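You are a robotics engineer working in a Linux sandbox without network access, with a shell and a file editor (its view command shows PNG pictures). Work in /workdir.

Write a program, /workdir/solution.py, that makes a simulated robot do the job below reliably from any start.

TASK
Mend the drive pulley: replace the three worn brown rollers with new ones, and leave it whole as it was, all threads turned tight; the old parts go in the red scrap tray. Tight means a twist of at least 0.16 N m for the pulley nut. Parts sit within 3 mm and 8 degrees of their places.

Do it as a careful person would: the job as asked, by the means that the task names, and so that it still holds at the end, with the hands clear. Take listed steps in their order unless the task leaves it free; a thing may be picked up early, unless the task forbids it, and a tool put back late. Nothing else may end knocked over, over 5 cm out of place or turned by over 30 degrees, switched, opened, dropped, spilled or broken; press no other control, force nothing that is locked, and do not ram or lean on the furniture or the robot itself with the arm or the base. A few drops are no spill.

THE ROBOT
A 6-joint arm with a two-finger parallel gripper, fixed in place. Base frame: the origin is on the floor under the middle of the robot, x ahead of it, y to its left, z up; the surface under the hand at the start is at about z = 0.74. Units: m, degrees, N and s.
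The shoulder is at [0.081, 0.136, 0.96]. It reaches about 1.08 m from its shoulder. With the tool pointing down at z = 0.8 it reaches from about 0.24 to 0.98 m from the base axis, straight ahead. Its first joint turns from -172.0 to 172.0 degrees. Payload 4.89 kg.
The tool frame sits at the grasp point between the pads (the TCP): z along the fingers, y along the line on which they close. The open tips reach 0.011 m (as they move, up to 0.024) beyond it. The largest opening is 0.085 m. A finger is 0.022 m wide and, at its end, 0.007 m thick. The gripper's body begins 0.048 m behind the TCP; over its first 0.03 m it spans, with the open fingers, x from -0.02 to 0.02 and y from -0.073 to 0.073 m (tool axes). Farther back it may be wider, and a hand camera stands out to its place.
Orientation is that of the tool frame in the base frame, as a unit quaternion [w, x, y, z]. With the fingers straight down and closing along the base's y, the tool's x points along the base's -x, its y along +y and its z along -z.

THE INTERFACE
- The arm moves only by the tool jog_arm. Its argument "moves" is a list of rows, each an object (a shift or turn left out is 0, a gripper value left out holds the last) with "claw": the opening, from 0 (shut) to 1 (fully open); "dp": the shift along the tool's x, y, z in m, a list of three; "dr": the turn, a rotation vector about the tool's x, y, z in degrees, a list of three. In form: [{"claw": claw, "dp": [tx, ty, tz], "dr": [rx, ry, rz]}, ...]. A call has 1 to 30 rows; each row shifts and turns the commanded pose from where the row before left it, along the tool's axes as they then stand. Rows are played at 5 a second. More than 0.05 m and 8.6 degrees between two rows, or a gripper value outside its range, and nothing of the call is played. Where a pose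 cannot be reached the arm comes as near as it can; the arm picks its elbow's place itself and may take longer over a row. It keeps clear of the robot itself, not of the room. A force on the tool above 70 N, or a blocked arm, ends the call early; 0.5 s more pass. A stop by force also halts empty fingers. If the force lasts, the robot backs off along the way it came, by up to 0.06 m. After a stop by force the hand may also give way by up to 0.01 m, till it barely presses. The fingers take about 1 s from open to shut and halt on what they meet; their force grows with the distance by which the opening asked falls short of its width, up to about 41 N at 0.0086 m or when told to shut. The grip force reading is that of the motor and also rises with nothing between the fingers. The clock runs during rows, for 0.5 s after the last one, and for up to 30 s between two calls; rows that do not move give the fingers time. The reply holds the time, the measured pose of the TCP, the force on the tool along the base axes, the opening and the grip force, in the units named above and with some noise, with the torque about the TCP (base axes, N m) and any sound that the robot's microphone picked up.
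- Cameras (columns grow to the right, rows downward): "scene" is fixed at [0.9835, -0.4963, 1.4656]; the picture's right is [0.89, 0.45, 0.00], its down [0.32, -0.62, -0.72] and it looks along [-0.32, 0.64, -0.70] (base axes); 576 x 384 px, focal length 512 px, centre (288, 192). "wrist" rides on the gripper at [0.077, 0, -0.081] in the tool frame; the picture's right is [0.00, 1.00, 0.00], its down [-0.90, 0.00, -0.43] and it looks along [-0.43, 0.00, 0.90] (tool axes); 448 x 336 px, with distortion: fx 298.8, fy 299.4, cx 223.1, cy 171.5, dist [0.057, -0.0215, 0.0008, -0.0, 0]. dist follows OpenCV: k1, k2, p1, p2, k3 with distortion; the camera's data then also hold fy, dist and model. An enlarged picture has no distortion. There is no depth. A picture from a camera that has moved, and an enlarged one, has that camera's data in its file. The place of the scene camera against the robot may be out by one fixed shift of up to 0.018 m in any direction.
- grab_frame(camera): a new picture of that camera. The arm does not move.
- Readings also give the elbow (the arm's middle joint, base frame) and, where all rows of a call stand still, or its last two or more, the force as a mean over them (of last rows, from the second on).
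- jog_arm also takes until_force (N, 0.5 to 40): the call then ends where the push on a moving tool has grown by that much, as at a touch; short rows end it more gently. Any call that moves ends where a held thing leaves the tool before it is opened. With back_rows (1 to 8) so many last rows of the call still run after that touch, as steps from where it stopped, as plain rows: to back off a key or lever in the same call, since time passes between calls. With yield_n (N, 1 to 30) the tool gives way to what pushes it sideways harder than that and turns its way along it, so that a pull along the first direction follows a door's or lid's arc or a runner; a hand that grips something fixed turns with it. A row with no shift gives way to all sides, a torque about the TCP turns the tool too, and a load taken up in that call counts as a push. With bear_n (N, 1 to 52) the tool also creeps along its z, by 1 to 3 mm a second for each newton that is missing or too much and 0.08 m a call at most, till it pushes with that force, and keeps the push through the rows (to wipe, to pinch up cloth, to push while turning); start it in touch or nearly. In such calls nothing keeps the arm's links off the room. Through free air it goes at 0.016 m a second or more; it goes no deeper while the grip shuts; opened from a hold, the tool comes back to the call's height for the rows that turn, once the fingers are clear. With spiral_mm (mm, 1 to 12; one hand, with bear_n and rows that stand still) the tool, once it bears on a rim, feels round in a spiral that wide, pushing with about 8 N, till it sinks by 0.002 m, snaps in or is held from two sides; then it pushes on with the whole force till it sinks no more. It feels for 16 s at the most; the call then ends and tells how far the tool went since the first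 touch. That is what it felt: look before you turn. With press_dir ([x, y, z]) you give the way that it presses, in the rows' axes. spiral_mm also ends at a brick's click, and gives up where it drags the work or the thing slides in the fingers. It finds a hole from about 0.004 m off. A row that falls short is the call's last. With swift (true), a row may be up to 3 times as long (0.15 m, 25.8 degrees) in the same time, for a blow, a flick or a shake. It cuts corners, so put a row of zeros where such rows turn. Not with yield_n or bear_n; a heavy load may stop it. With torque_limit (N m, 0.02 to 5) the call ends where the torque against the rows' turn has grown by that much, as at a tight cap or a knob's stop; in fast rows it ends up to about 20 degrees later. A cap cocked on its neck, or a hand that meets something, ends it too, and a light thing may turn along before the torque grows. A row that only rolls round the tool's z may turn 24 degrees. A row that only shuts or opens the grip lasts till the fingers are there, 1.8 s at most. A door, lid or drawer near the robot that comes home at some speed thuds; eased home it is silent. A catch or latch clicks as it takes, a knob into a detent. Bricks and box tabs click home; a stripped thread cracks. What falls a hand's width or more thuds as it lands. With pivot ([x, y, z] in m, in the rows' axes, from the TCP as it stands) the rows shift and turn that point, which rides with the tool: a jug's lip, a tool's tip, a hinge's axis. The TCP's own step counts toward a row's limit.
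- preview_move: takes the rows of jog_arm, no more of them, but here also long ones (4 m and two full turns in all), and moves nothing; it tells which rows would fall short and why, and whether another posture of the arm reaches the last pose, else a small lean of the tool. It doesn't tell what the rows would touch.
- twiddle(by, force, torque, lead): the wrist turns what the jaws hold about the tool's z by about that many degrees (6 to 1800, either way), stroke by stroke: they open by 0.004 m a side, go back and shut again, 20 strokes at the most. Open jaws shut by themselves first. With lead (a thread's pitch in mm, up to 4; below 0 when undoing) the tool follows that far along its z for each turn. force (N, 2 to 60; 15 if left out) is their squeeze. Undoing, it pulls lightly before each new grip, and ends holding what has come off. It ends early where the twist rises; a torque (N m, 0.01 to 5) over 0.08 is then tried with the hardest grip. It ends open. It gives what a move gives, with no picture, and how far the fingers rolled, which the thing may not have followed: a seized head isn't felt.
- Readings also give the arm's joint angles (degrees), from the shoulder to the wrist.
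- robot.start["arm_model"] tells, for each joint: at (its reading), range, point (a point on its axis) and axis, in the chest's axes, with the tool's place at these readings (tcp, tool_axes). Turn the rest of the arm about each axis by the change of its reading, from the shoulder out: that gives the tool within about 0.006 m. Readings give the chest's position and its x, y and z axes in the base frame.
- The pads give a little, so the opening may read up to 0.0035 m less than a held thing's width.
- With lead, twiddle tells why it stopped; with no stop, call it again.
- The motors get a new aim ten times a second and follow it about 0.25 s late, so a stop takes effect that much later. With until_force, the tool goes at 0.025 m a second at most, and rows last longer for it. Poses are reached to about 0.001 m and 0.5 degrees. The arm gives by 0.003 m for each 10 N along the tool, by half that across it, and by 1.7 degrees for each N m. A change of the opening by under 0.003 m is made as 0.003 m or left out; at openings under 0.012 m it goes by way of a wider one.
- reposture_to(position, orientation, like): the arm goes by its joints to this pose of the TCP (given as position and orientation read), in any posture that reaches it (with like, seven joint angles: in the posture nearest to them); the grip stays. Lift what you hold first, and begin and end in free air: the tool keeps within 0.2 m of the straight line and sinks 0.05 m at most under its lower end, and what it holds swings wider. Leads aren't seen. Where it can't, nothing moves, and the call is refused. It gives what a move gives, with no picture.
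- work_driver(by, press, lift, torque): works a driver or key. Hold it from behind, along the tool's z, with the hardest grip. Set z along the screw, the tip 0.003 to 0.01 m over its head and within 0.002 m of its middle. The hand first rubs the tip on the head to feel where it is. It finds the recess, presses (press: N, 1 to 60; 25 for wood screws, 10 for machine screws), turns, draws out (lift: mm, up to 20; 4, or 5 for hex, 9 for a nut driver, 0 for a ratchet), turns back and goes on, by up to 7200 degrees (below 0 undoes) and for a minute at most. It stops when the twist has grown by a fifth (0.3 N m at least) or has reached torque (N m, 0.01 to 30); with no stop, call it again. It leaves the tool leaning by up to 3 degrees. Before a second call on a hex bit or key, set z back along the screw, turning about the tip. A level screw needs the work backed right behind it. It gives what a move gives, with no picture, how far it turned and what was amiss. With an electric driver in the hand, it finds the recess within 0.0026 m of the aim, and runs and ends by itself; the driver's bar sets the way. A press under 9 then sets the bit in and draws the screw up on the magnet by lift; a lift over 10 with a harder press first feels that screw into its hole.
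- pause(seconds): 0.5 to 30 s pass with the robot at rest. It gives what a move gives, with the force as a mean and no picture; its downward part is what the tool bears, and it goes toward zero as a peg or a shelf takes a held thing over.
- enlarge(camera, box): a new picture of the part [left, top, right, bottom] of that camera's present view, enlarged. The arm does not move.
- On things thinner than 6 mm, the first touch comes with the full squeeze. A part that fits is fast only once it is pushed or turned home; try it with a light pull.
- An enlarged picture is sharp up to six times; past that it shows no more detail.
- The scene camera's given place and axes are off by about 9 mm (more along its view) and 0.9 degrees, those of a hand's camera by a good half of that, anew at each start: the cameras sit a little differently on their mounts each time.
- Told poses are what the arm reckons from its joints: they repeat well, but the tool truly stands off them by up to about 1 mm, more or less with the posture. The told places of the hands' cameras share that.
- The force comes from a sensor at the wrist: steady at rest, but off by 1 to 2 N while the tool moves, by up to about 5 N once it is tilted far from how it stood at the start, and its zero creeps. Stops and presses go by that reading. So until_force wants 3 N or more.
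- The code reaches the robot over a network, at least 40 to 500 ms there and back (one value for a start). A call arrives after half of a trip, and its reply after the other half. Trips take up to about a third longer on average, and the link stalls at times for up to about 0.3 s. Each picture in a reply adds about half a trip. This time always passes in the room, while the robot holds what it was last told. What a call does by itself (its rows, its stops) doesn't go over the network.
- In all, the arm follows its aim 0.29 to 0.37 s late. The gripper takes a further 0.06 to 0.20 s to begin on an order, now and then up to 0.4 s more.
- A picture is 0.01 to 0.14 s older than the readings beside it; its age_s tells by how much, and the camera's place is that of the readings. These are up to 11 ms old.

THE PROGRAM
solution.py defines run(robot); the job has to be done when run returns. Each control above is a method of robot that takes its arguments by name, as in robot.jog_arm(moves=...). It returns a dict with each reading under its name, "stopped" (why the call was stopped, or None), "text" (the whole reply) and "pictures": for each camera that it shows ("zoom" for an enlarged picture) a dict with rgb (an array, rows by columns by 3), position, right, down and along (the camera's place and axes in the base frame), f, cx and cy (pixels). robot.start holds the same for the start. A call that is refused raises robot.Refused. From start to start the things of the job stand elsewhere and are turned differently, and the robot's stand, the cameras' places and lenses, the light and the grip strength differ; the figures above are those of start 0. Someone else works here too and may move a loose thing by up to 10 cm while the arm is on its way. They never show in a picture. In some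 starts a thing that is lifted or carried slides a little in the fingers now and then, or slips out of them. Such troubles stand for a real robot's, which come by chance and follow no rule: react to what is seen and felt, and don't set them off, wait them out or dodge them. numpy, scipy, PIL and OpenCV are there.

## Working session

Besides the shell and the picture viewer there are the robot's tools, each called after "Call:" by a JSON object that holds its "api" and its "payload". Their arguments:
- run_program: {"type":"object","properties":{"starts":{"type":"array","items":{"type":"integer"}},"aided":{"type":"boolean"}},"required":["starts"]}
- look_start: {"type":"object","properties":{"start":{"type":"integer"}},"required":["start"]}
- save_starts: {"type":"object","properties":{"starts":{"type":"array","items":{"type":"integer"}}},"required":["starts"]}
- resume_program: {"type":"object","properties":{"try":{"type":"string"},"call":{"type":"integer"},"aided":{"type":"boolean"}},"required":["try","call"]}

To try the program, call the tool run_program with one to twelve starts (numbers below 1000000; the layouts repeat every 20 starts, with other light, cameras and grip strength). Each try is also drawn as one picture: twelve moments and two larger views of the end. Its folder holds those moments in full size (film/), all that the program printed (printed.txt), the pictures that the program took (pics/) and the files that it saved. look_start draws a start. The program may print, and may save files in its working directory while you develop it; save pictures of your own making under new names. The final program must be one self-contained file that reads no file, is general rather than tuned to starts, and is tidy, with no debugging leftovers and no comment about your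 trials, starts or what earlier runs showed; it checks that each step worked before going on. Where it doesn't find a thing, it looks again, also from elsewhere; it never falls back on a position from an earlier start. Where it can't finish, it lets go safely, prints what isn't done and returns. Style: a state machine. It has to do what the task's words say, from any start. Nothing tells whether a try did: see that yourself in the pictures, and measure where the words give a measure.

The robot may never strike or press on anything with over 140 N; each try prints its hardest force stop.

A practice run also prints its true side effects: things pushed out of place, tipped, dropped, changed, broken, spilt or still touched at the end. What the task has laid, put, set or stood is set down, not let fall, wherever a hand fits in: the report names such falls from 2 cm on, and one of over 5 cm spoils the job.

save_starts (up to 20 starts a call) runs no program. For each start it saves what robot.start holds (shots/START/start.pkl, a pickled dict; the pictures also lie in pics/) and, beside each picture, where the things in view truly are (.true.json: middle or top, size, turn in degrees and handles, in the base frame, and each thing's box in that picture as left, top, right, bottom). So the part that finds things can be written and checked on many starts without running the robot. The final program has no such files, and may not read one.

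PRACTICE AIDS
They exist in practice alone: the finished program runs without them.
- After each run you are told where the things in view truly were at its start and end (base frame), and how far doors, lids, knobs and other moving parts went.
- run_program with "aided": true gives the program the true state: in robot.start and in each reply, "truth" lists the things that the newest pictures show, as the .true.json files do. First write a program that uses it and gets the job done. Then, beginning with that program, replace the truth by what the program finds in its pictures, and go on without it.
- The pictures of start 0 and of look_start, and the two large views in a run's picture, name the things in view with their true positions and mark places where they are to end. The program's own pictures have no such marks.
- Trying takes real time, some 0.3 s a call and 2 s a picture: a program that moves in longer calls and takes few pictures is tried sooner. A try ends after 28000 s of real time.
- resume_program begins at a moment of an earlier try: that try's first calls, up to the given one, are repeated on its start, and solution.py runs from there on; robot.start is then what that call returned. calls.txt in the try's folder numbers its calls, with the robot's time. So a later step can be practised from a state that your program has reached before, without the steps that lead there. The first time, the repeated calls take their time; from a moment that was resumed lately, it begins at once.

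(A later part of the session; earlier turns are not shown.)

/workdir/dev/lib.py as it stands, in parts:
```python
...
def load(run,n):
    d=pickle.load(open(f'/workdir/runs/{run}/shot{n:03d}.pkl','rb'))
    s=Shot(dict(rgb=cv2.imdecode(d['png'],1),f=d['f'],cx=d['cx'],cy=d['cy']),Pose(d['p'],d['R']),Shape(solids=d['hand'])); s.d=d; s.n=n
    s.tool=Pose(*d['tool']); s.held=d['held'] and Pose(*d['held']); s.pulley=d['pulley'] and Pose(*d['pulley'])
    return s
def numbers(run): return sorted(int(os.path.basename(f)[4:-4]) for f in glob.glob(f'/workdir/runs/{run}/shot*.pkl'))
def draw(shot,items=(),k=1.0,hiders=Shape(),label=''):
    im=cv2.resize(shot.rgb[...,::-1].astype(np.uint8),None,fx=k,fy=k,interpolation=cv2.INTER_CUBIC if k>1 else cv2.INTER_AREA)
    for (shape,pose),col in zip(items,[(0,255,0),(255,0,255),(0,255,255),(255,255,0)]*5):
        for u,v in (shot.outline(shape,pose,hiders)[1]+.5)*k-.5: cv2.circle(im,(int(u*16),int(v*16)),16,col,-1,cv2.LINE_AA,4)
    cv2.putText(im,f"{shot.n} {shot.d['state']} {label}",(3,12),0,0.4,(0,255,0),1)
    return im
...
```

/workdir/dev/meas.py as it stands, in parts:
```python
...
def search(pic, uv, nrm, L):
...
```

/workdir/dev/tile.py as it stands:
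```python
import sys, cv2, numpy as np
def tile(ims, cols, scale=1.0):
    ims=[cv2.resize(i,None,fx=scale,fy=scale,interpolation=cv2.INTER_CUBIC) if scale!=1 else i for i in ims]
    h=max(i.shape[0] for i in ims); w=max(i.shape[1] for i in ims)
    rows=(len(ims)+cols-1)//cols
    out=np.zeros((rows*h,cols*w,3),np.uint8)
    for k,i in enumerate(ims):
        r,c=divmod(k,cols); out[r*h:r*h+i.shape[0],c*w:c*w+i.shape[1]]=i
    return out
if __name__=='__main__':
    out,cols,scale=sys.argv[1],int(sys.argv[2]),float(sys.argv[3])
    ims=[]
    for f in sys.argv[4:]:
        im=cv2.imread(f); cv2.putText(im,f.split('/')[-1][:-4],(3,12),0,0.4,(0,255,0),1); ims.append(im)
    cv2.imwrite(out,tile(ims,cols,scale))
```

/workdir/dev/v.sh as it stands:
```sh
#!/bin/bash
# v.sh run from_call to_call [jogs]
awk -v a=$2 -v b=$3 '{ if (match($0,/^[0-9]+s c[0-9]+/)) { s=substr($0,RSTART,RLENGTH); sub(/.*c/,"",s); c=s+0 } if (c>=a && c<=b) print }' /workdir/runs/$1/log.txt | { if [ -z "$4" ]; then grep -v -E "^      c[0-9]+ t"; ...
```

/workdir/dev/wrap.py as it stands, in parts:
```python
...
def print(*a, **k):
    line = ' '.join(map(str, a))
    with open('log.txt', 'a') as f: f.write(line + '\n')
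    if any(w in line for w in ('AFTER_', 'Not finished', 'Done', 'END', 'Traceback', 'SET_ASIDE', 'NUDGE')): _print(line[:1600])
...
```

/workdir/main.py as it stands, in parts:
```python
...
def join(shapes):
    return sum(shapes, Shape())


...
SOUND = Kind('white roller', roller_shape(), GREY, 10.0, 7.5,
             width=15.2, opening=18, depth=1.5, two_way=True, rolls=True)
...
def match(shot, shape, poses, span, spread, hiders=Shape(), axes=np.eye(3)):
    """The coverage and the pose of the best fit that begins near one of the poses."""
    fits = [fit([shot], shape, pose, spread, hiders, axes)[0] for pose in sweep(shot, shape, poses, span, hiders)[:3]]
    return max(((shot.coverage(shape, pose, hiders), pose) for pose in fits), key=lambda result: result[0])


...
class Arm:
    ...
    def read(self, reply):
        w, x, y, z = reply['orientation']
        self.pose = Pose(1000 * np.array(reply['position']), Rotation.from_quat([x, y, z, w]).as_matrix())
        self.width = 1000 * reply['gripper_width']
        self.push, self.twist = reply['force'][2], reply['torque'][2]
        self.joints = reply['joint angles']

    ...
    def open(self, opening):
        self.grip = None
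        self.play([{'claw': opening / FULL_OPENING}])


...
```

View /workdir/dev/o.png

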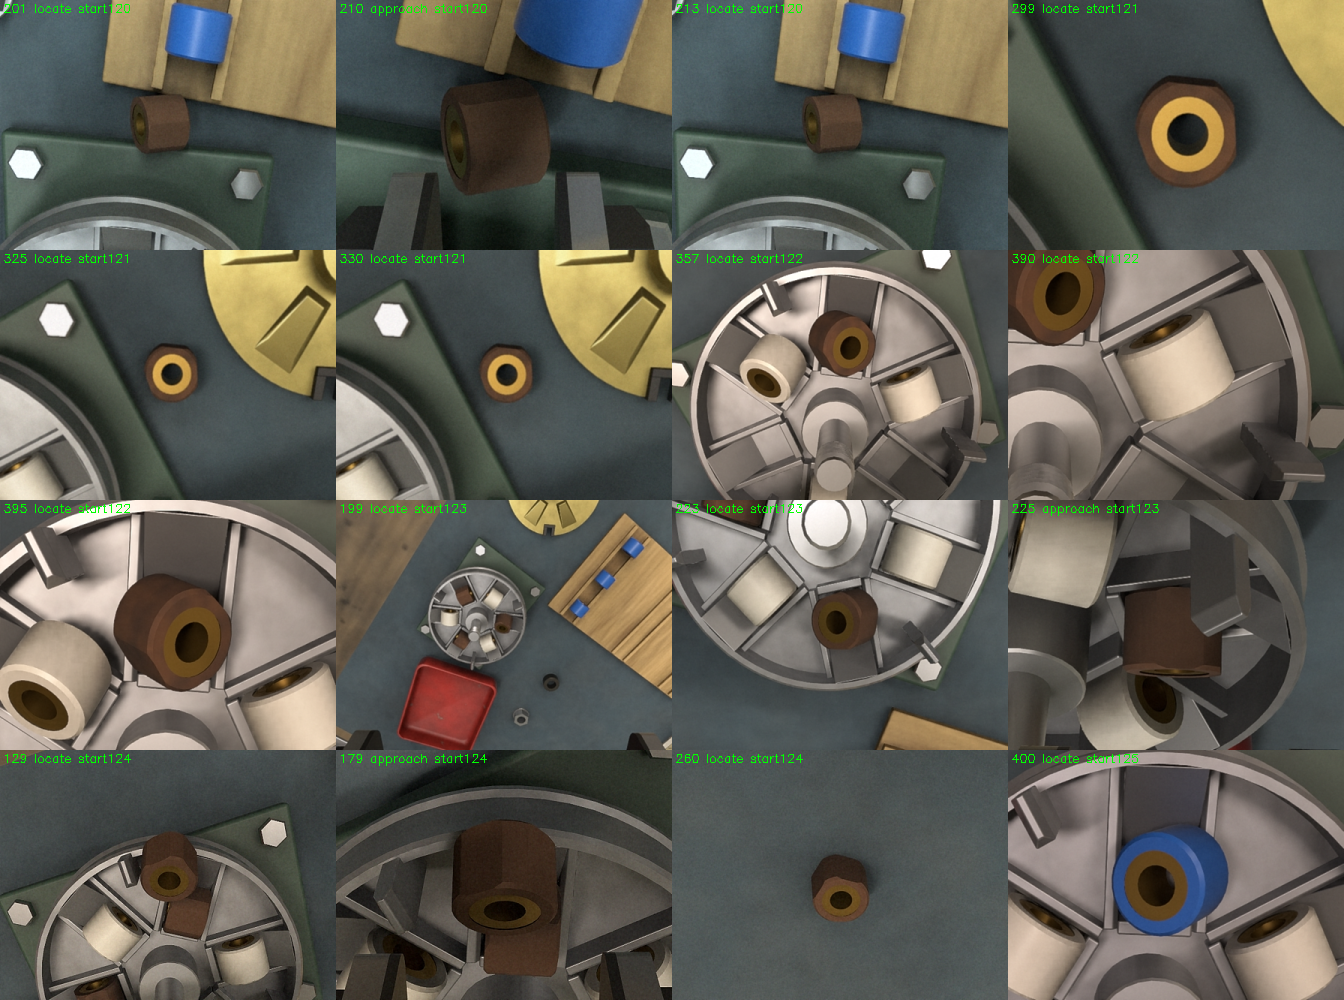

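```bash
cd /workdir; cat > dev/g.sh <<'E'
#!/bin/bash
# g.sh run from to : grasp-level summary
/workdir/dev/v.sh $1 $2 $3 jogs | grep -E "joint|GRASP|NUDGE|feel|AFTER|SET_|CARRY|GIVE|RELEASE|ALIGN|FIT_IN|jog1 |SOUND" | sed -E 's/ (worn|new) roller to the (tray|pulley)//; s/ yaw [-0-9.]+ axis/ ax/; s/^ +c[0-9]+ t[0-9.]+ jog1 p.* w ([0-9.]+).*/      w \1/; s/ off\[.*//; s/SOUND.*/SOUND/' | awk '/^      w|feel|SOUND/{printf " |%s",$0; next}{printf "\n%s",$0}' | sed -E 's/ +/ /g'; echo
E
chmod +x dev/g.sh; for a in "121 249 340" "122 278 400" "123 118 230"; do set -- $a; echo "== $1"; dev/g.sh 029_start$1 $2 $3; done
```

```text
== 121

429s c249 AFTER_SLIP w 0.0 z 872.8 roll 77
 joint at[639.3 -434.8 746.0] ax[-0.02 0.26 0.96] err[0.3 -2.8 -1.0] yaw 48 tilt 0 cov[0.93 0.54]
 joint at[640.6 -433.8 747.6] ax[-0.20 0.14 0.97] err[1.6 -1.8 0.6] yaw 48 tilt 0 cov[0.82 0.39]
 joint at[640.3 -434.1 747.5] ax[-0.15 0.16 0.98] err[1.3 -2.1 0.5] yaw 48 tilt 0 cov[0.85 0.42]
 joint at[639.8 -434.5 747.7] ax[-0.14 0.23 0.96] err[0.8 -2.5 0.7] yaw 48 tilt 0 cov[0.87 0.46]
 joint at[639.9 -434.1 747.7] ax[-0.14 0.17 0.97] err[0.9 -2.1 0.7] yaw 48 tilt 0 cov[0.87 0.43]
 joint at[639.7 -434.0 747.8] ax[-0.12 0.17 0.98] err[0.7 -2.0 0.8] yaw 48 tilt 0 cov[0.90 0.43]
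 joint at[639.7 -434.3 747.8] ax[-0.12 0.20 0.97] err[0.7 -2.3 0.8] yaw 48 tilt 0 cov[0.87 0.42]
 joint at[640.0 -433.9 747.6] ax[-0.14 0.15 0.98] err[1.0 -1.9 0.6] yaw 48 tilt 0 cov[0.83 0.45]
 joint at[639.3 -433.6 746.9] ax[-0.04 0.11 0.99] err[0.3 -1.6 -0.1] yaw 48 tilt 0 cov[0.85 0.59]
 joint at[639.0 -434.2 748.5] ax[-0.03 0.16 0.99] err[-0.0 -2.2 1.5] yaw 48 tilt 0 cov[0.82 0.47]
 joint at[639.5 -433.8 748.2] ax[-0.15 0.15 0.98] err[0.5 -1.8 1.2] yaw 48 tilt 0 cov[0.85 0.45]
 joint at[639.5 -434.9 747.6] ax[-0.08 0.28 0.96] err[0.5 -2.9 0.6] yaw 48 tilt 0 cov[0.87 0.51]
 joint at[639.1 -433.3 746.9] ax[-0.02 0.09 1.00] err[0.1 -1.3 -0.1] yaw 48 tilt 0 cov[0.93 0.59]
 joint at[640.2 -434.2 747.4] ax[-0.16 0.15 0.98] err[1.2 -2.2 0.4] yaw 48 tilt 0 cov[0.82 0.42]
530s c333 GIVE_UP w 29.1 z 802.6 roll -19
== 122

490s c278 AFTER_SLIP w 0.0 z 847.2 roll -81 | w 0.0
 joint at[517.3 -555.7 788.7] ax[0.31 0.66 0.69] err[0.3 0.3 -0.3] yaw -91 tilt 45 cov[0.92 0.78]
497s c284 GRASP w 28.9 z 860.8 roll -126 | feel left 40.3 | w 29.3
 joint at[517.2 -555.6 788.9] ax[0.30 0.65 0.70] err[0.2 0.4 -0.1] yaw -91 tilt 45 cov[0.89 0.89]
505s c290 GRASP w 28.9 z 860.2 roll -126 | feel left 40.3 | w 28.9
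508s c292 NUDGE w 28.9 z 860.2 roll -128 | feel left -1.0 | feel left None | w 0.0
 joint at[516.5 -557.3 788.6] ax[0.27 0.46 0.85] err[-0.5 -0.3 -0.4] yaw -104 tilt 31 cov[0.83 0.98]
525s c302 GRASP w 28.5 z 855.6 roll -134 | feel left 9.1 | w 0.0 | w 28.9 | w 28.9 | w 28.9
 joint at[517.7 -556.5 788.9] ax[0.37 0.48 0.79] err[-0.3 -0.5 0.9] yaw -99 tilt 40 cov[0.83 0.82]
544s c314 GRASP w 29.3 z 843.8 roll 42 | feel left 26.9 | w 29.3
548s c316 NUDGE w 29.3 z 843.9 roll 41 | w 29.3 | feel left -1.7 | feel left None | w 0.0
 joint at[518.6 -555.3 788.3] ax[0.42 0.44 0.79] err[-0.4 -0.3 0.3] yaw -97 tilt 35 cov[0.80 0.89]
564s c326 GRASP w 29.6 z 844.6 roll 45 | feel left 40.9 | w 29.6
 joint at[518.4 -555.4 788.3] ax[0.42 0.44 0.79] err[-0.6 -0.4 0.3] yaw -97 tilt 35 cov[0.84 0.94]
577s c333 GRASP w 29.3 z 844.3 roll 46 | feel left 25.1 | w 29.3
581s c335 NUDGE w 29.3 z 844.2 roll 47 | w 29.3 | feel left -1.0 | feel left None | w 0.0
 joint at[519.6 -551.9 785.0] ax[0.38 0.92 0.01] err[1.6 4.1 -3.0] yaw -100 tilt 26 cov[0.47 0.28]
 joint at[518.0 -555.6 787.8] ax[0.21 0.33 0.92] err[0.0 0.4 -0.2] yaw -100 tilt 26 cov[0.85 0.84]
606s c352 GRASP w 28.5 z 856.3 roll -35 | feel left 18.2 | w 28.5 | w 28.5
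 joint at[518.0 -555.5 787.5] ax[0.21 0.33 0.92] err[0.0 0.5 -0.5] yaw -100 tilt 26 cov[0.78 0.73]
619s c361 GRASP w 29.3 z 860.3 roll -61 | feel left 21.4 | w 29.3
625s c364 NUDGE w 29.3 z 857.2 roll -70 | feel left 0.7 | feel left 7.2 | w 0.0
 joint at[522.3 -552.1 783.8] ax[0.50 0.86 0.02] err[4.3 3.9 -4.2] yaw -97 tilt 35 cov[0.60 0.70]
 joint at[519.6 -553.1 787.6] ax[0.52 0.85 -0.03] err[1.6 2.9 -0.4] yaw -97 tilt 35 cov[0.35 0.27]
 joint at[519.7 -553.2 786.9] ax[0.49 0.87 0.03] err[1.7 2.8 -1.1] yaw -97 tilt 35 cov[0.60 0.47]
 joint at[519.7 -553.3 787.6] ax[0.49 0.87 0.05] err[1.7 2.7 -0.4] yaw -97 tilt 35 cov[0.60 0.37]
 joint at[519.3 -553.8 787.1] ax[0.44 0.90 0.04] err[1.3 2.2 -0.9] yaw -97 tilt 35 cov[0.45 0.39]
674s c398 GIVE_UP w 18.3 z 860.6 roll -32
== 123

273s c118 AFTER_SLIP w 0.0 z 851.4 roll -32 | w 0.0
 joint at[516.9 -404.3 792.4] ax[0.88 0.48 0.05] err[-5.1 -0.3 4.4] yaw -2 tilt 47 cov[0.69 0.35]
 joint at[518.9 -403.8 791.1] ax[0.86 0.51 0.08] err[-3.1 0.2 3.1] yaw -2 tilt 47 cov[0.37 0.29]
 joint at[519.1 -404.2 790.0] ax[0.89 0.45 -0.04] err[-2.9 -0.2 2.0] yaw -2 tilt 47 cov[0.41 0.68]
 joint at[523.2 -403.3 789.6] ax[0.03 -0.76 0.65] err[1.2 0.7 1.6] yaw -2 tilt 47 cov[0.87 0.68]
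302s c139 GRASP w 29.6 z 861.0 roll 32 | feel left 8.4 | w 29.6
 joint at[523.0 -404.2 788.6] ax[0.07 -0.74 0.67] err[1.0 -0.2 0.6] yaw -2 tilt 47 cov[0.82 0.68]
314s c146 GRASP w 29.3 z 861.2 roll 33 | feel left 13.8 | w 29.3
322s c150 NUDGE w 29.3 z 855.3 roll 36 | w 29.3 | feel left -0.3 | feel left 3.7 | w 0.0
 joint at[517.7 -402.9 793.7] ax[0.87 0.47 0.11] err[-3.3 2.1 5.7] yaw 3 tilt 32 cov[0.70 0.43]
 joint at[521.9 -401.9 790.4] ax[0.91 0.40 0.13] err[0.9 3.1 2.4] yaw 3 tilt 32 cov[0.19 0.73]
 joint at[520.1 -404.3 786.8] ax[0.93 0.36 0.09] err[-0.9 0.7 -1.2] yaw 3 tilt 32 cov[0.26 0.71]
 joint at[518.4 -404.6 788.6] ax[0.93 0.36 0.01] err[-2.6 0.4 0.6] yaw 3 tilt 32 cov[0.59 0.70]
 joint at[518.3 -403.6 792.3] ax[0.94 0.35 0.00] err[-2.7 1.4 4.3] yaw 3 tilt 32 cov[0.42 0.73]
 joint at[519.5 -403.1 791.0] ax[0.93 0.37 0.01] err[-1.5 1.9 3.0] yaw 3 tilt 32 cov[0.57 0.34]
 joint at[521.5 -403.4 789.6] ax[0.12 -0.55 0.82] err[0.5 1.6 1.6] yaw 3 tilt 32 cov[0.58 0.82]
414s c206 GRASP w 29.3 z 860.6 roll 23 | feel left 39.5 | w 29.3
 joint at[522.7 -404.1 787.7] ax[0.12 -0.56 0.82] err[1.7 0.9 -0.3] yaw 3 tilt 32 cov[0.82 0.80]
423s c212 GRASP w 29.3 z 855.6 roll 27 | feel left 13.4 | w 29.3
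429s c215 NUDGE w 29.3 z 855.4 roll 29 | w 29.3 | feel left -0.5 | feel left 5.1 | w 0.0
 joint at[520.7 -402.5 789.7] ax[0.15 -0.54 0.83] err[-0.3 1.5 1.7] yaw 5 tilt 29 cov[0.83 0.86]
448s c225 GRASP w 29.3 z 855.9 roll 21 | feel left 12.0 | w 29.3
454s c228 GIVE_UP w 29.3 z 855.5 roll 24
```

```bash
cd /workdir; for a in "124 118 270" "125 133 411" "121 128 230" "122 118 277"; do set -- $a; echo "== $1"; dev/g.sh 029_start$1 $2 $3; done
```

```text
== 124

267s c118 AFTER_SLIP w 0.0 z 852.6 roll 11 | w 0.0
 joint at[599.3 -555.5 796.1] ax[0.49 -0.17 0.85] err[0.3 0.5 -0.9] yaw -148 tilt 151 cov[0.86 0.85]
274s c124 GRASP w 29.3 z 859.9 roll -35 | feel left 10.7 | w 29.3
 joint at[599.3 -555.4 796.9] ax[0.51 -0.17 0.84] err[0.3 0.6 -0.1] yaw -148 tilt 151 cov[0.86 0.82]
284s c131 GRASP w 29.3 z 844.4 roll -41 | feel left 10.2 | w 0.0 | w 28.8 | w 28.8
293s c136 NUDGE w 28.8 z 841.3 roll -41 | w 28.8 | feel left -2.0 | feel left None | w 0.0
 joint at[599.3 -553.7 796.8] ax[0.44 -0.18 0.88] err[-0.7 0.3 -0.2] yaw -153 tilt 154 cov[0.84 0.82]
311s c146 GRASP w 29.3 z 859.9 roll -34 | feel left 10.0 | w 0.0 | w 28.8 | w 28.8
 joint at[600.0 -552.5 794.6] ax[0.45 -0.20 0.87] err[-0.0 0.5 -2.4] yaw -164 tilt 160 cov[0.70 0.75]
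325s c155 GRASP w 28.4 z 845.0 roll -33 | feel left 11.6 | w 28.4
330s c158 NUDGE w 28.4 z 841.8 roll -35 | w 28.4 | feel left -0.2 | feel left None | w 0.0
 joint at[602.6 -548.5 795.8] ax[0.50 -0.25 0.83] err[-0.4 0.5 -0.2] yaw -167 tilt 148 cov[0.88 0.74]
350s c170 GRASP w 29.7 z 859.9 roll -28 | feel left 10.4 | w 0.0 | w 28.8 | w 28.8
 joint at[602.0 -549.6 796.2] ax[0.49 -0.23 0.84] err[0.0 0.4 0.2] yaw -153 tilt 149 cov[0.87 0.89]
364s c179 GRASP w 29.3 z 859.8 roll -30 | feel left 8.0 | w 0.0 | w 28.8 | w 28.8
376s c185 NUDGE w 28.8 z 838.2 roll -33 | w 28.8 | feel left -1.5 | feel left None | w 0.0
 joint at[603.1 -547.4 796.2] ax[0.42 -0.22 0.88] err[0.1 0.6 0.2] yaw -157 tilt 154 cov[0.82 0.83]
394s c195 GRASP w 28.4 z 860.0 roll -27 | feel left 7.7 | w 0.0 | w 28.8 | w 28.8
 joint at[603.5 -547.8 795.9] ax[0.42 -0.22 0.88] err[0.5 0.2 -0.1] yaw -158 tilt 152 cov[0.80 0.99]
409s c204 GRASP w 28.8 z 843.6 roll -30 | feel left 7.0 | w 18.7
415s c207 CARRY w 18.7 z 822.6 roll -30 | SOUND | w 0.0
428s c213 AFTER_SLIP w 0.0 z 907.5 roll -5
 joint at[603.0 -781.1 753.5] ax[-0.16 0.99 -0.04] err[0.0 -0.1 -0.5] yaw 9 tilt 90 cov[0.91 0.87]
434s c218 GRASP w 28.8 z 799.1 roll 19 | feel left None | w 20.0
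440s c221 CARRY w 20.0 z 773.6 roll 18
451s c226 SET_DOWN w 20.0 z 804.7 roll -3 | feel left -0.1
456s c228 RELEASE w 20.0 z 776.8 roll -4 | w 28.8
463s c234 GRASP w 17.6 z 859.6 roll -25 | feel left None | w 14.7
470s c237 CARRY w 14.7 z 808.3 roll -24 | w 18.7 | w 0.0
477s c241 AFTER_SLIP w 0.0 z 864.7 roll 14
505s c262 GIVE_UP w 85.1 z 875.6 roll -3
== 125

300s c133 AFTER_SLIP w 0.0 z 845.7 roll 17 | w 0.0
 joint at[575.9 -367.1 804.4] ax[-0.47 0.88 -0.03] err[-9.1 2.9 16.4] yaw 60 tilt 110 cov[0.67 0.06]
 joint at[583.2 -372.1 795.4] ax[0.44 0.86 0.25] err[-1.8 -2.1 7.4] yaw 60 tilt 110 cov[0.58 0.65]
 joint at[584.4 -374.2 792.9] ax[0.50 0.87 0.02] err[-0.6 -4.2 4.9] yaw 60 tilt 110 cov[0.85 0.75]
324s c149 GRASP w 17.9 z 859.5 roll -19 | feel left 4.5 | w 17.9
 joint at[585.5 -374.4 786.8] ax[0.49 0.87 0.01] err[0.5 -4.4 -1.2] yaw 60 tilt 110 cov[0.68 0.74]
337s c157 GRASP w 17.9 z 860.6 roll -18 | feel left 10.5 | w 17.9
344s c160 NUDGE w 17.9 z 860.3 roll -18 | w 0.0 | feel left 1.6 | feel left None | w 0.0
 joint at[582.7 -371.4 790.1] ax[0.67 0.74 -0.00] err[-2.3 -0.4 2.1] yaw -22 tilt 107 cov[0.48 0.80]
361s c170 GRASP w 17.9 z 860.1 roll -7 | feel left 7.0 | w 0.0 | w 17.9 | w 17.9
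 joint at[582.9 -372.3 785.6] ax[0.67 0.74 -0.01] err[-2.1 -3.3 -2.4] yaw -21 tilt 116 cov[0.69 0.49]
 joint at[580.1 -368.6 796.6] ax[-0.51 0.86 0.01] err[-4.9 0.4 8.6] yaw -21 tilt 116 cov[0.72 0.14]
 joint at[585.8 -371.3 794.9] ax[0.51 0.79 0.33] err[0.8 -2.3 6.9] yaw -21 tilt 116 cov[0.67 0.26]
398s c191 GRASP w 17.7 z 858.9 roll -18 | feel left None | w 0.0 | w 28.9 | w 28.9
411s c197 NUDGE w 28.9 z 857.1 roll -104 | feel left None | w 0.0
 joint at[585.9 -373.3 788.5] ax[0.74 0.67 0.00] err[-0.1 -3.3 1.5] yaw -38 tilt 102 cov[0.75 0.63]
 joint at[583.5 -369.9 788.6] ax[0.85 0.52 -0.01] err[-2.5 0.1 1.6] yaw -38 tilt 102 cov[0.59 0.89]
435s c211 GRASP w 17.9 z 860.0 roll 10 | feel left 2.2 | w 17.7
446s c215 CARRY w 17.7 z 816.9 roll -80 | w 0.0
448s c217 AFTER_SLIP w 0.0 z 855.6 roll -79 | w 0.0
 joint at[587.1 -369.0 787.1] ax[0.79 0.57 0.23] err[1.1 0.0 -0.9] yaw -49 tilt 97 cov[0.71 0.81]
456s c223 GRASP w 17.9 z 859.1 roll 3 | feel left 13.7 | w 17.9
 joint at[585.7 -369.2 788.4] ax[0.82 0.55 0.13] err[-0.3 -0.2 0.4] yaw -49 tilt 97 cov[0.92 0.95]
472s c232 GRASP w 29.1 z 860.0 roll -81 | feel left 2.6 | w 18.7
480s c235 CARRY w 18.7 z 814.0 roll -81 | SOUND | w 0.0
484s c238 AFTER_SLIP w 0.0 z 911.5 roll -81
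 joint at[688.5 -349.2 750.5] ax[0.11 0.99 -0.01] err[-1.5 -0.2 0.5] yaw -6 tilt 90 cov[0.54 0.99]
504s c251 GRASP w 18.5 z 804.5 roll -34 | feel left None | w 15.1
511s c254 CARRY w 15.1 z 773.1 roll -34
523s c258 SET_DOWN w 15.1 z 804.0 roll -2 | feel left 0.5
527s c260 RELEASE w 15.1 z 776.9 roll -1 | w 23.9
535s c266 GRASP w 17.9 z 859.6 roll 38 | feel left None | w 14.8
542s c269 CARRY w 14.8 z 808.9 roll 38 | w 18.7 | w 0.0
550s c273 AFTER_SLIP w 0.0 z 838.5 roll 12 | w 0.0
 joint at[581.5 -399.5 797.3] ax[0.54 0.84 -0.05] err[0.5 -0.5 -0.7] yaw -35 tilt 88 cov[0.91 1.00]
557s c279 GRASP w 17.9 z 859.8 roll -15 | feel left 7.2 | w 17.9
 joint at[581.6 -399.7 796.8] ax[0.54 0.84 -0.05] err[0.6 -0.7 -1.2] yaw -35 tilt 88 cov[0.97 0.99]
568s c286 GRASP w 18.5 z 860.1 roll -15 | feel left 9.2 | w 15.1
575s c289 SET_ASIDE w 15.1 z 828.8 roll -16
575s c289 CARRY w 15.1 z 828.8 roll -16
585s c293 SET_DOWN w 15.1 z 813.8 roll -1 | feel left -1.3
590s c295 RELEASE w 15.1 z 784.6 roll -1 | w 23.9
 joint at[542.7 -258.3 753.4] ax[0.30 0.95 -0.04] err[0.7 -1.3 -2.6] yaw 163 tilt 90 cov[0.98 0.87]
609s c306 GRASP w 24.4 z 800.5 roll -24 | feel left None | w 15.1
616s c309 CARRY w 15.1 z 776.6 roll -24 | w 18.7 | w 0.0
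624s c313 AFTER_SLIP w 0.0 z 851.8 roll -80 | w 0.0
 joint at[519.5 -354.2 787.2] ax[-0.16 -0.69 0.71] err[0.5 -1.2 -0.8] yaw 99 tilt 136 cov[0.92 0.74]
633s c319 GRASP w 29.1 z 860.3 roll 52 | feel left 41.7 | w 29.1
 joint at[518.9 -353.8 787.9] ax[-0.16 -0.69 0.71] err[-0.1 -0.8 -0.1] yaw 99 tilt 136 cov[0.66 0.96]
642s c325 GRASP w 28.9 z 860.5 roll 51 | feel left 13.8 | w 28.9
650s c329 NUDGE w 28.9 z 854.6 roll 61 | w 28.9 | feel left -1.1 | feel left None | w 0.0
 joint at[517.7 -357.8 785.7] ax[0.62 0.79 0.01] err[-2.3 -4.8 -2.3] yaw 94 tilt 153 cov[0.60 0.44]
 joint at[516.2 -356.4 798.7] ax[0.49 0.87 0.02] err[-3.8 -3.4 10.7] yaw 94 tilt 153 cov[0.82 0.36]
 joint at[517.1 -357.5 785.6] ax[0.59 0.81 0.00] err[-2.9 -4.5 -2.4] yaw 94 tilt 153 cov[0.56 0.36]
 joint at[519.3 -357.3 781.6] ax[-0.55 -0.84 -0.03] err[-0.7 -4.3 -6.4] yaw 94 tilt 153 cov[0.62 0.62]
700s c360 GRASP w 23.9 z 860.6 roll -22 | feel left 10.2 | w 23.9
 joint at[517.5 -356.4 793.8] ax[0.49 0.87 0.01] err[-2.5 -3.4 5.8] yaw 94 tilt 153 cov[0.85 0.26]
720s c373 GRASP w 24.4 z 860.1 roll -22 | feel left 12.6 | w 24.4
734s c381 GRASP w 23.7 z 859.9 roll -22 | feel left 11.9 | w 23.7
746s c389 GRASP w 23.7 z 860.0 roll -22 | feel left 9.6 | w 23.7
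 joint at[517.6 -357.4 784.6] ax[0.59 0.80 0.02] err[-2.4 -4.4 -3.4] yaw 94 tilt 153 cov[0.58 0.30]
 joint at[517.8 -356.5 785.7] ax[0.55 0.83 0.11] err[-2.2 -3.5 -2.3] yaw 94 tilt 153 cov[0.45 0.33]
 joint at[517.5 -356.6 785.9] ax[0.49 0.87 0.03] err[-2.5 -3.6 -2.1] yaw 94 tilt 153 cov[0.62 0.30]
773s c407 GRASP w 23.7 z 859.8 roll -22 | feel left 18.5 | w 23.7
780s c410 GIVE_UP w 23.7 z 857.8 roll -25
== 121

261s c128 AFTER_SLIP w 0.0 z 856.7 roll 25
 joint at[666.4 -507.7 792.2] ax[0.86 0.49 0.09] err[-5.6 -2.7 4.2] yaw 106 tilt 96 cov[0.84 0.24] | w 29.4
 joint at[666.9 -508.1 790.2] ax[0.86 0.50 0.10] err[-5.1 -3.1 2.2] yaw 106 tilt 96 cov[0.72 0.24] | w 28.8
 joint at[668.9 -507.0 789.1] ax[0.87 0.45 -0.23] err[-3.1 -2.0 1.1] yaw 106 tilt 96 cov[0.39 0.59] | w 29.4
 joint at[666.8 -508.0 790.3] ax[0.86 0.50 0.10] err[-5.2 -3.0 2.3] yaw 106 tilt 96 cov[0.75 0.21] | w 28.8
 joint at[666.1 -508.0 797.5] ax[0.86 0.50 0.10] err[-5.9 -3.0 9.5] yaw 106 tilt 96 cov[0.81 0.27] | w 28.8
 joint at[666.1 -508.1 796.5] ax[0.86 0.50 0.09] err[-5.9 -3.1 8.5] yaw 106 tilt 96 cov[0.81 0.35] | w 28.8
 joint at[668.2 -507.1 789.6] ax[0.87 0.46 -0.20] err[-3.8 -2.1 1.6] yaw 106 tilt 96 cov[0.54 0.60] | w 29.1
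 joint at[667.0 -507.8 790.5] ax[0.86 0.50 0.10] err[-5.0 -2.8 2.5] yaw 106 tilt 96 cov[0.71 0.20] | w 29.4
 joint at[669.1 -507.0 791.3] ax[0.88 0.42 -0.23] err[-2.9 -2.0 3.3] yaw 106 tilt 96 cov[0.49 0.56] | w 29.4
 joint at[666.5 -507.9 794.4] ax[0.86 0.50 0.10] err[-5.5 -2.9 6.4] yaw 106 tilt 96 cov[0.81 0.24] | w 29.4
 joint at[670.8 -505.4 796.3] ax[0.87 0.47 0.14] err[-1.2 -0.4 8.3] yaw 106 tilt 96 cov[0.72 0.61]
325s c185 GRASP w 28.8 z 854.9 roll -69 | w 28.8 | feel left 36.4 | w 17.9
 joint at[671.9 -504.8 788.8] ax[0.91 0.41 0.09] err[-0.1 0.2 0.8] yaw 106 tilt 96 cov[0.89 0.98]
337s c194 GRASP w 18.2 z 860.1 roll 13 | feel left 41.9 | w 18.2
340s c196 NUDGE w 18.2 z 860.4 roll 14 | w 0.0 | feel left -0.6 | feel left None | w 0.0
 joint at[670.7 -505.3 786.8] ax[0.85 0.52 0.04] err[-0.3 -0.3 -1.2] yaw 120 tilt 90 cov[0.90 0.96]
356s c206 GRASP w 17.9 z 859.8 roll 8 | feel left 38.7 | w 17.9
 joint at[670.5 -505.3 787.5] ax[0.87 0.50 -0.01] err[-0.5 -0.3 -0.5] yaw 120 tilt 90 cov[0.86 1.00]
364s c212 GRASP w 18.2 z 859.8 roll 10 | feel left 8.9 | w 14.7
370s c215 SET_ASIDE w 14.7 z 819.2 roll 11
370s c215 CARRY w 14.7 z 819.2 roll 11
379s c219 SET_DOWN w 14.7 z 813.2 roll 8 | feel left -0.1
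383s c221 RELEASE w 14.7 z 785.6 roll 8 | w 24.0
389s c227 GRASP w 17.9 z 860.5 roll -22 | feel left None | w 14.7
396s c230 CARRY w 14.7 z 808.9 roll -22
== 122

248s c118 AFTER_SLIP w 0.0 z 846.0 roll -44 | w 0.0
 joint at[580.2 -571.3 801.6] ax[0.50 0.87 -0.02] err[-4.8 -1.3 13.6] yaw 27 tilt 110 cov[0.82 0.45]
253s c124 GRASP w 18.3 z 860.9 roll -27 | feel left None | w 0.0 | w 17.9 | w 17.9
 joint at[583.6 -572.3 793.4] ax[0.57 0.82 -0.05] err[-1.4 -2.3 5.4] yaw 27 tilt 110 cov[0.68 0.85]
268s c134 GRASP w 17.9 z 860.9 roll -27 | w 17.9 | feel left 1.8 | w 0.0 | w 17.9 | w 17.9
278s c140 NUDGE w 17.9 z 859.9 roll -22 | w 0.0 | feel left None | w 0.0
 joint at[586.4 -564.9 784.6] ax[-0.50 0.87 -0.01] err[-0.6 4.1 -2.4] yaw 52 tilt 157 cov[0.56 0.59]
 joint at[586.6 -568.6 786.2] ax[0.25 0.31 0.91] err[-0.4 0.4 -0.8] yaw 52 tilt 157 cov[0.85 0.73]
298s c154 GRASP w 28.9 z 860.5 roll -97 | w 28.9 | feel left 4.8 | w 20.3
306s c158 CARRY w 20.3 z 814.4 roll -87
315s c162 SET_DOWN w 20.3 z 810.9 roll -2 | feel left -0.9
319s c164 RELEASE w 20.3 z 782.2 roll -2 | w 28.9
326s c170 GRASP w 17.9 z 861.0 roll -31 | feel left None | w 14.8
332s c173 CARRY w 14.8 z 809.1 roll -31 | w 18.7 | w 0.0
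338s c177 AFTER_SLIP w 0.0 z 871.1 roll -56
 joint at[573.6 -554.9 787.6] ax[-0.75 0.67 0.01] err[0.6 -2.9 -2.4] yaw 123 tilt 110 cov[0.69 0.28]
 joint at[572.1 -552.0 792.5] ax[-0.75 0.66 0.01] err[-0.9 -0.0 2.5] yaw 123 tilt 110 cov[0.66 0.40]
 joint at[574.0 -550.8 789.2] ax[0.68 0.73 -0.03] err[1.0 1.2 -0.8] yaw 123 tilt 110 cov[0.60 0.58]
 joint at[570.1 -551.0 789.3] ax[-0.73 0.68 -0.05] err[-2.9 1.0 -0.7] yaw 123 tilt 110 cov[0.73 0.26]
 joint at[572.9 -552.4 792.5] ax[-0.64 0.77 -0.04] err[-0.1 -0.4 2.5] yaw 123 tilt 110 cov[0.50 0.24]
 joint at[574.9 -553.4 791.6] ax[-0.72 0.69 -0.02] err[1.9 -1.4 1.6] yaw 123 tilt 110 cov[0.62 0.30]
 joint at[573.6 -557.5 783.8] ax[-0.52 0.84 -0.16] err[0.6 -5.5 -6.2] yaw 123 tilt 110 cov[0.27 0.66]
 joint at[582.3 -550.0 788.1] ax[-0.50 0.87 0.00] err[9.3 2.0 -1.9] yaw 123 tilt 110 cov[0.71 0.28]
 joint at[572.7 -552.1 789.5] ax[0.64 0.70 0.32] err[-0.3 -0.1 -0.5] yaw 123 tilt 110 cov[0.93 0.96]
412s c230 GRASP w 18.3 z 854.3 roll -31 | w 18.3 | feel left 10.2 | w 18.3
 joint at[572.8 -552.0 790.1] ax[0.62 0.69 0.36] err[-0.2 -0.0 0.1] yaw 123 tilt 110 cov[0.70 1.00]
423s c238 GRASP w 18.3 z 855.5 roll -25 | feel left 10.8 | w 0.0 | w 17.9 | w 17.9
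432s c243 NUDGE w 17.9 z 853.7 roll -27 | w 17.9 | feel left -4.7 | feel left 7.0 | w 0.0
 joint at[569.7 -554.2 789.6] ax[0.87 0.48 -0.07] err[-1.3 0.8 1.6] yaw 120 tilt 90 cov[0.63 0.79]
448s c254 GRASP w 17.9 z 859.7 roll 3 | feel left 3.9 | w 15.2
454s c257 SET_ASIDE w 15.2 z 816.3 roll 5
454s c257 CARRY w 15.2 z 816.3 roll 5
466s c263 SET_DOWN w 15.2 z 809.0 roll -3 | feel left 2.1
470s c265 RELEASE w 15.2 z 783.1 roll -3 | w 24.2
477s c271 GRASP w 17.9 z 860.5 roll 29 | feel left None | w 14.8
483s c274 CARRY w 14.8 z 809.1 roll 29 | w 18.7 | w 0.0
```

```bash
cd /workdir; cat > dev/slips.py <<'E'
import re,glob,sys
for f in sorted(glob.glob('/workdir/runs/0*/log.txt')):
    L=open(f).read().split('\n'); 
    for i,l in enumerate(L):
        if 'AFTER_SLIP' in l:
            ctx=L[max(0,i-8):i]
            if any('SIMULATED' in c for c in ctx): continue
            st=[c for c in L[:i] if re.match(r'\d+s c\d+ ',c)][-1]
            jog=[c for c in ctx if ' jog' in c]
            k=L.index(st); js=[re.search(r'jog(\d+) p(\[[^]]*\])',c) for c in L[k:i] if ' jog' in c]
            last=[re.search(r'p(\[[^]]*\])',c).group(1) for c in L[:k] if ' jog' in c][-1:] 
            print(f.split('/')[3], re.sub(r' w .*','',st), last, ' '.join(m.group(1)+m.group(2) for m in js))
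E
python3 dev/slips.py; ls runs | wc -l
```

```text
016_start7 452s c242 CARRY ramp plate to the pulley ['[700.8 -475.3 769.3]'] 5[701.0 -475.2 876.9] 1[701.0 -475.2 877.2]
021_start17 138s c70 CARRY pulley nut to the mat ['[694.8 -520.2 864.5]'] 1[694.8 -520.0 878.0] 19[652.0 -657.9 875.0] 1[652.0 -657.9 875.0]
026_start101 129s c70 CARRY pulley nut to the mat ['[645.0 -520.1 862.6]'] 1[645.0 -519.8 877.5] 19[566.8 -436.1 816.8] 1[566.7 -436.1 817.1]
026_start102 192s c96 CARRY ramp plate to the mat ['[545.6 -570.6 825.4]'] 3[545.3 -570.3 877.7] 1[545.4 -570.4 877.5]
026_start102 340s c174 CARRY new roller to the pulley ['[563.4 -441.9 777.9]'] 5[563.1 -442.2 877.7] 10[570.2 -529.1 876.3] 1[570.4 -529.1 876.5]
026_start102 447s c234 CARRY new roller to the pulley ['[557.6 -353.5 777.3]'] 5[556.4 -353.6 878.7] 16[550.3 -513.7 875.8] 1[550.3 -513.8 875.8]
026_start103 311s c163 CARRY new roller to the pulley ['[590.9 -297.9 779.6]'] 5[590.0 -297.2 851.1] 1[590.0 -297.2 851.3]
026_start103 423s c229 CARRY ramp plate to the pulley ['[480.0 -257.4 769.4]'] 5[479.3 -257.3 877.9] 1[479.4 -257.4 877.9]
026_start106 409s c232 CARRY ramp plate to the pulley ['[722.6 -314.7 766.5]'] 5[722.7 -314.2 867.9] 1[722.7 -314.2 867.9]
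026_start108 187s c89 CARRY spacer ring to the mat ['[493.3 -569.1 838.1]'] 2[493.6 -569.2 878.9] 13[449.9 -704.9 872.2] 1[450.0 -704.8 872.1]
027_start117 470s c238 CARRY spacer ring to the pulley ['[620.1 -436.6 766.0]'] 5[620.1 -436.7 877.8] 9[659.3 -480.5 876.8] 1[659.2 -480.6 876.5]
028_start99259 524s c256 CARRY new roller to the pulley ['[545.1 -169.4 787.4]'] 4[545.1 -168.8 877.5] 19[469.8 -457.2 809.9] 1[469.9 -457.2 809.9]
028_start99259 585s c288 CARRY new roller to the pulley ['[525.2 -184.3 776.5]'] 5[525.1 -184.1 877.7] 16[437.4 -301.7 785.5] 1[437.4 -301.6 785.7]
029_start121 210s c97 CARRY ramp plate to the mat ['[644.7 -519.8 825.5]'] 3[644.9 -520.0 877.7] 1[645.0 -519.7 877.7]
029_start124 415s c207 CARRY worn roller to the tray ['[592.0 -542.2 822.6]'] 3[592.1 -542.1 877.4] 12[584.6 -701.7 936.0] 12[584.4 -733.9 907.6] 1[584.7 -733.9 907.5]
029_start125 446s c215 CARRY worn roller to the tray ['[584.6 -370.2 816.9]'] 3[583.6 -369.5 855.6] 1[583.6 -369.5 855.6]
029_start125 480s c235 CARRY worn roller to the tray ['[586.2 -368.9 814.0]'] 3[585.0 -369.4 877.5] 12[570.7 -397.9 911.6] 1[570.6 -398.1 911.5]
85
```

```bash
cd /workdir; dev/v.sh 029_start121 194 215 jogs | grep -v "^    s" | cut -c1-170; sed -n 1,3p runs/029_start121/calls.txt | cut -c1-300; grep -E "^ *(195|207|213)\b" runs/029_start121/calls.txt | cut -c1-600
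```

```text
337s c194 GRASP worn roller to the tray w 18.2 z 860.1 roll 13
      c195 t339.1 jog8 p[666.4 -507.1 853.1] j7 14.2 F[2.0 0.2 0.0] Tz 0.06 w 17.9 stopped in row 5: touch
    feel left 41.9 off[-3.6 -1.4 41.7] F 0.0
      c196 t340.0 jog1 p[665.8 -508.1 860.4] j7 14.2 F[0.2 0.1 -0.1] Tz 0.0 w 18.2 
340s c196 NUDGE worn roller to the tray w 18.2 z 860.4 roll 14
      c197 t341.7 jog1 p[671.9 -505.1 860.6] j7 16.2 F[0.2 -0.3 -0.4] Tz 0.03 w 0.0 
      c198 t343.7 jog6 p[672.1 -504.0 839.5] j7 16.8 F[0.4 -0.1 0.2] Tz 0.04 w 0.0 
      c199 t346.6 jog14 p[671.4 -505.1 822.8] j7 16.4 F[0.5 -0.2 0.8] Tz 0.03 w 0.0 stopped in row 11: touch
    feel left -0.6 off[-0.5 -0.3 -0.6] F 0.8
      c200 t349.0 jog8 p[680.5 -523.2 821.4] j7 16.0 F[0.3 -0.4 -0.3] Tz 0.04 w 0.0 
    feel left None off[0.8 0.1 0.1] F -0.3
      c201 t350.0 jog1 p[680.1 -523.4 859.9] j7 16.0 F[0.4 -0.5 0.1] Tz 0.01 w 0.0 
350s c201 LOCATE worn roller to the tray w 0.0 z 859.9 roll 16
      c202 t351.8 jog5 p[694.1 -552.6 875.7] j7 15.7 F[0.4 -0.3 -0.1] Tz 0.03 w 85.1 
352s c204 APPROACH worn roller to the tray w 85.1 z 875.7 roll 16
      c205 t355.9 jog6 p[665.1 -508.5 859.8] j7 7.8 F[0.4 -0.4 0.1] Tz 0.05 w 17.9 
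    joint at[670.7 -505.3 786.8] yaw 39.1 axis[0.85 0.52 0.04] err[-0.3 -0.3 -1.2] yaw 120 tilt 90 cov[0.90 0.96]
356s c206 GRASP worn roller to the tray w 17.9 z 859.8 roll 8
      c207 t358.3 jog8 p[669.2 -506.9 848.2] j7 8.6 F[0.6 -0.1 -0.2] Tz 0.03 w 17.9 stopped in row 6: touch
    feel left 38.7 off[-0.7 -1.1 38.7] F -0.2
      c208 t359.3 jog1 p[667.6 -507.2 859.7] j7 8.5 F[0.5 0.0 -0.1] Tz 0.02 w 17.9 
359s c208 LOCATE worn roller to the tray w 17.9 z 859.7 roll 9
      c209 t361.3 jog6 p[698.8 -549.7 876.4] j7 8.2 F[0.7 0.0 -0.1] Tz 0.02 w 85.1 
361s c210 APPROACH worn roller to the tray w 85.1 z 876.4 roll 8
      c211 t363.7 jog6 p[669.1 -506.6 859.8] j7 9.6 F[0.3 0.1 0.2] Tz 0.03 w 18.2 
    joint at[670.5 -505.3 787.5] yaw -177.4 axis[0.87 0.50 -0.01] err[-0.5 -0.3 -0.5] yaw 120 tilt 90 cov[0.86 1.00]
364s c212 GRASP worn roller to the tray w 18.2 z 859.8 roll 10
      c213 t366.8 jog8 p[670.7 -505.8 826.5] j7 10.7 F[0.5 0.2 0.0] Tz 0.03 w 18.2 
      c214 t368.4 jog8 p[670.7 -504.4 819.1] j7 10.8 F[0.8 -0.5 0.6] Tz 0.04 w 18.2 stopped in row 5: touch
    feel left 8.9 off[-0.0 0.8 8.9] F 0.6
      c215 t369.8 jog1 p[670.7 -504.5 819.2] j7 10.8 F[0.5 -0.9 0.4] Tz 0.05 w 14.7 
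370s c215 SET_ASIDE worn roller to the tray w 14.7 z 819.2 roll 11
370s c215 CARRY worn roller to the tray w 14.7 z 819.2 roll 11
      c216 t371.2 jog3 p[670.9 -504.4 877.9] j7 10.8 F[0.8 -0.3 -0.6] Tz 0.0 w 14.7 
      c217 t374.2 jog11 p[684.2 -625.1 936.2] j7 9.8 F[0.7 0.2 -0.6] Tz 0.04 w 14.7 
      c219 t378.6 jog11 p[719.2 -627.3 813.2] j7 8.2 F[0.6 -0.1 -0.4] Tz 0.05 w 14.7 
1 0.1 s grab_frame
2 3.4 s jog_arm
3 3.5 s enlarge
195 339.1 s jog_arm
207 358.3 s jog_arm
213 366.8 s jog_arm
```

```bash
cd /workdir/dev; cat > t2.py <<'E'
from lib import *
s=load('029_start122',284); print([t for t in s.d['truth'] if 'roller' in t['name']][:5])
ims=[]
for run,n in (('029_start121',256),('029_start121',333),('029_start120',144),('029_start120',142),('029_start123',139),('029_start122',284)):
    n=min(numbers(run),key=lambda m:abs(m-n)); s=load(run,n); print(run,n,s.d['state'],s.rgb.shape,s.f)
    s.rgb=np.clip(s.rgb*1.6,0,255); ims.append(draw(s,[],1.0))
cv2.imwrite('o.png',tile(ims,3))
E
python3 t2.py
```

```text
[{'name': 'new blue roller', 'centre': [0.557, -0.354, 0.756], 'size': [0.02, 0.02, 0.015], 'yaw': -176.0, 'tilt': 90, 'foot_top_z': [0.746, 0.766]}, {'name': 'new blue roller', 'centre': [0.56, -0.398, 0.756], 'size': [0.02, 0.02, 0.015], 'yaw': -176.0, 'tilt': 90, 'foot_top_z': [0.746, 0.766]}, {'name': 'new blue roller', 'centre': [0.563, -0.442, 0.756], 'size': [0.02, 0.02, 0.015], 'yaw': -176.0, 'tilt': 90, 'foot_top_z': [0.746, 0.766]}, {'name': 'white roller', 'centre': [0.545, -0.539, 0.786], 'size': [0.02, 0.02, 0.015], 'yaw': 90.0, 'tilt': 90, 'foot_top_z': [0.776, 0.796]}, {'name': 'white roller', 'centre': [0.518, -0.585, 0.786], 'size': [0.02, 0.02, 0.015], 'yaw': -150.0, 'tilt': 90, 'foot_top_z': [0.775, 0.797]}]
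029_start121 256 locate (333, 448, 3) 1801.7
029_start121 333 approach (333, 448, 3) 1041.3
029_start120 144 approach (333, 448, 3) 1148.3
029_start120 142 locate (333, 448, 3) 1459.9
029_start123 139 approach (333, 448, 3) 1187.2
029_start122 284 approach (333, 448, 3) 1109.0
```

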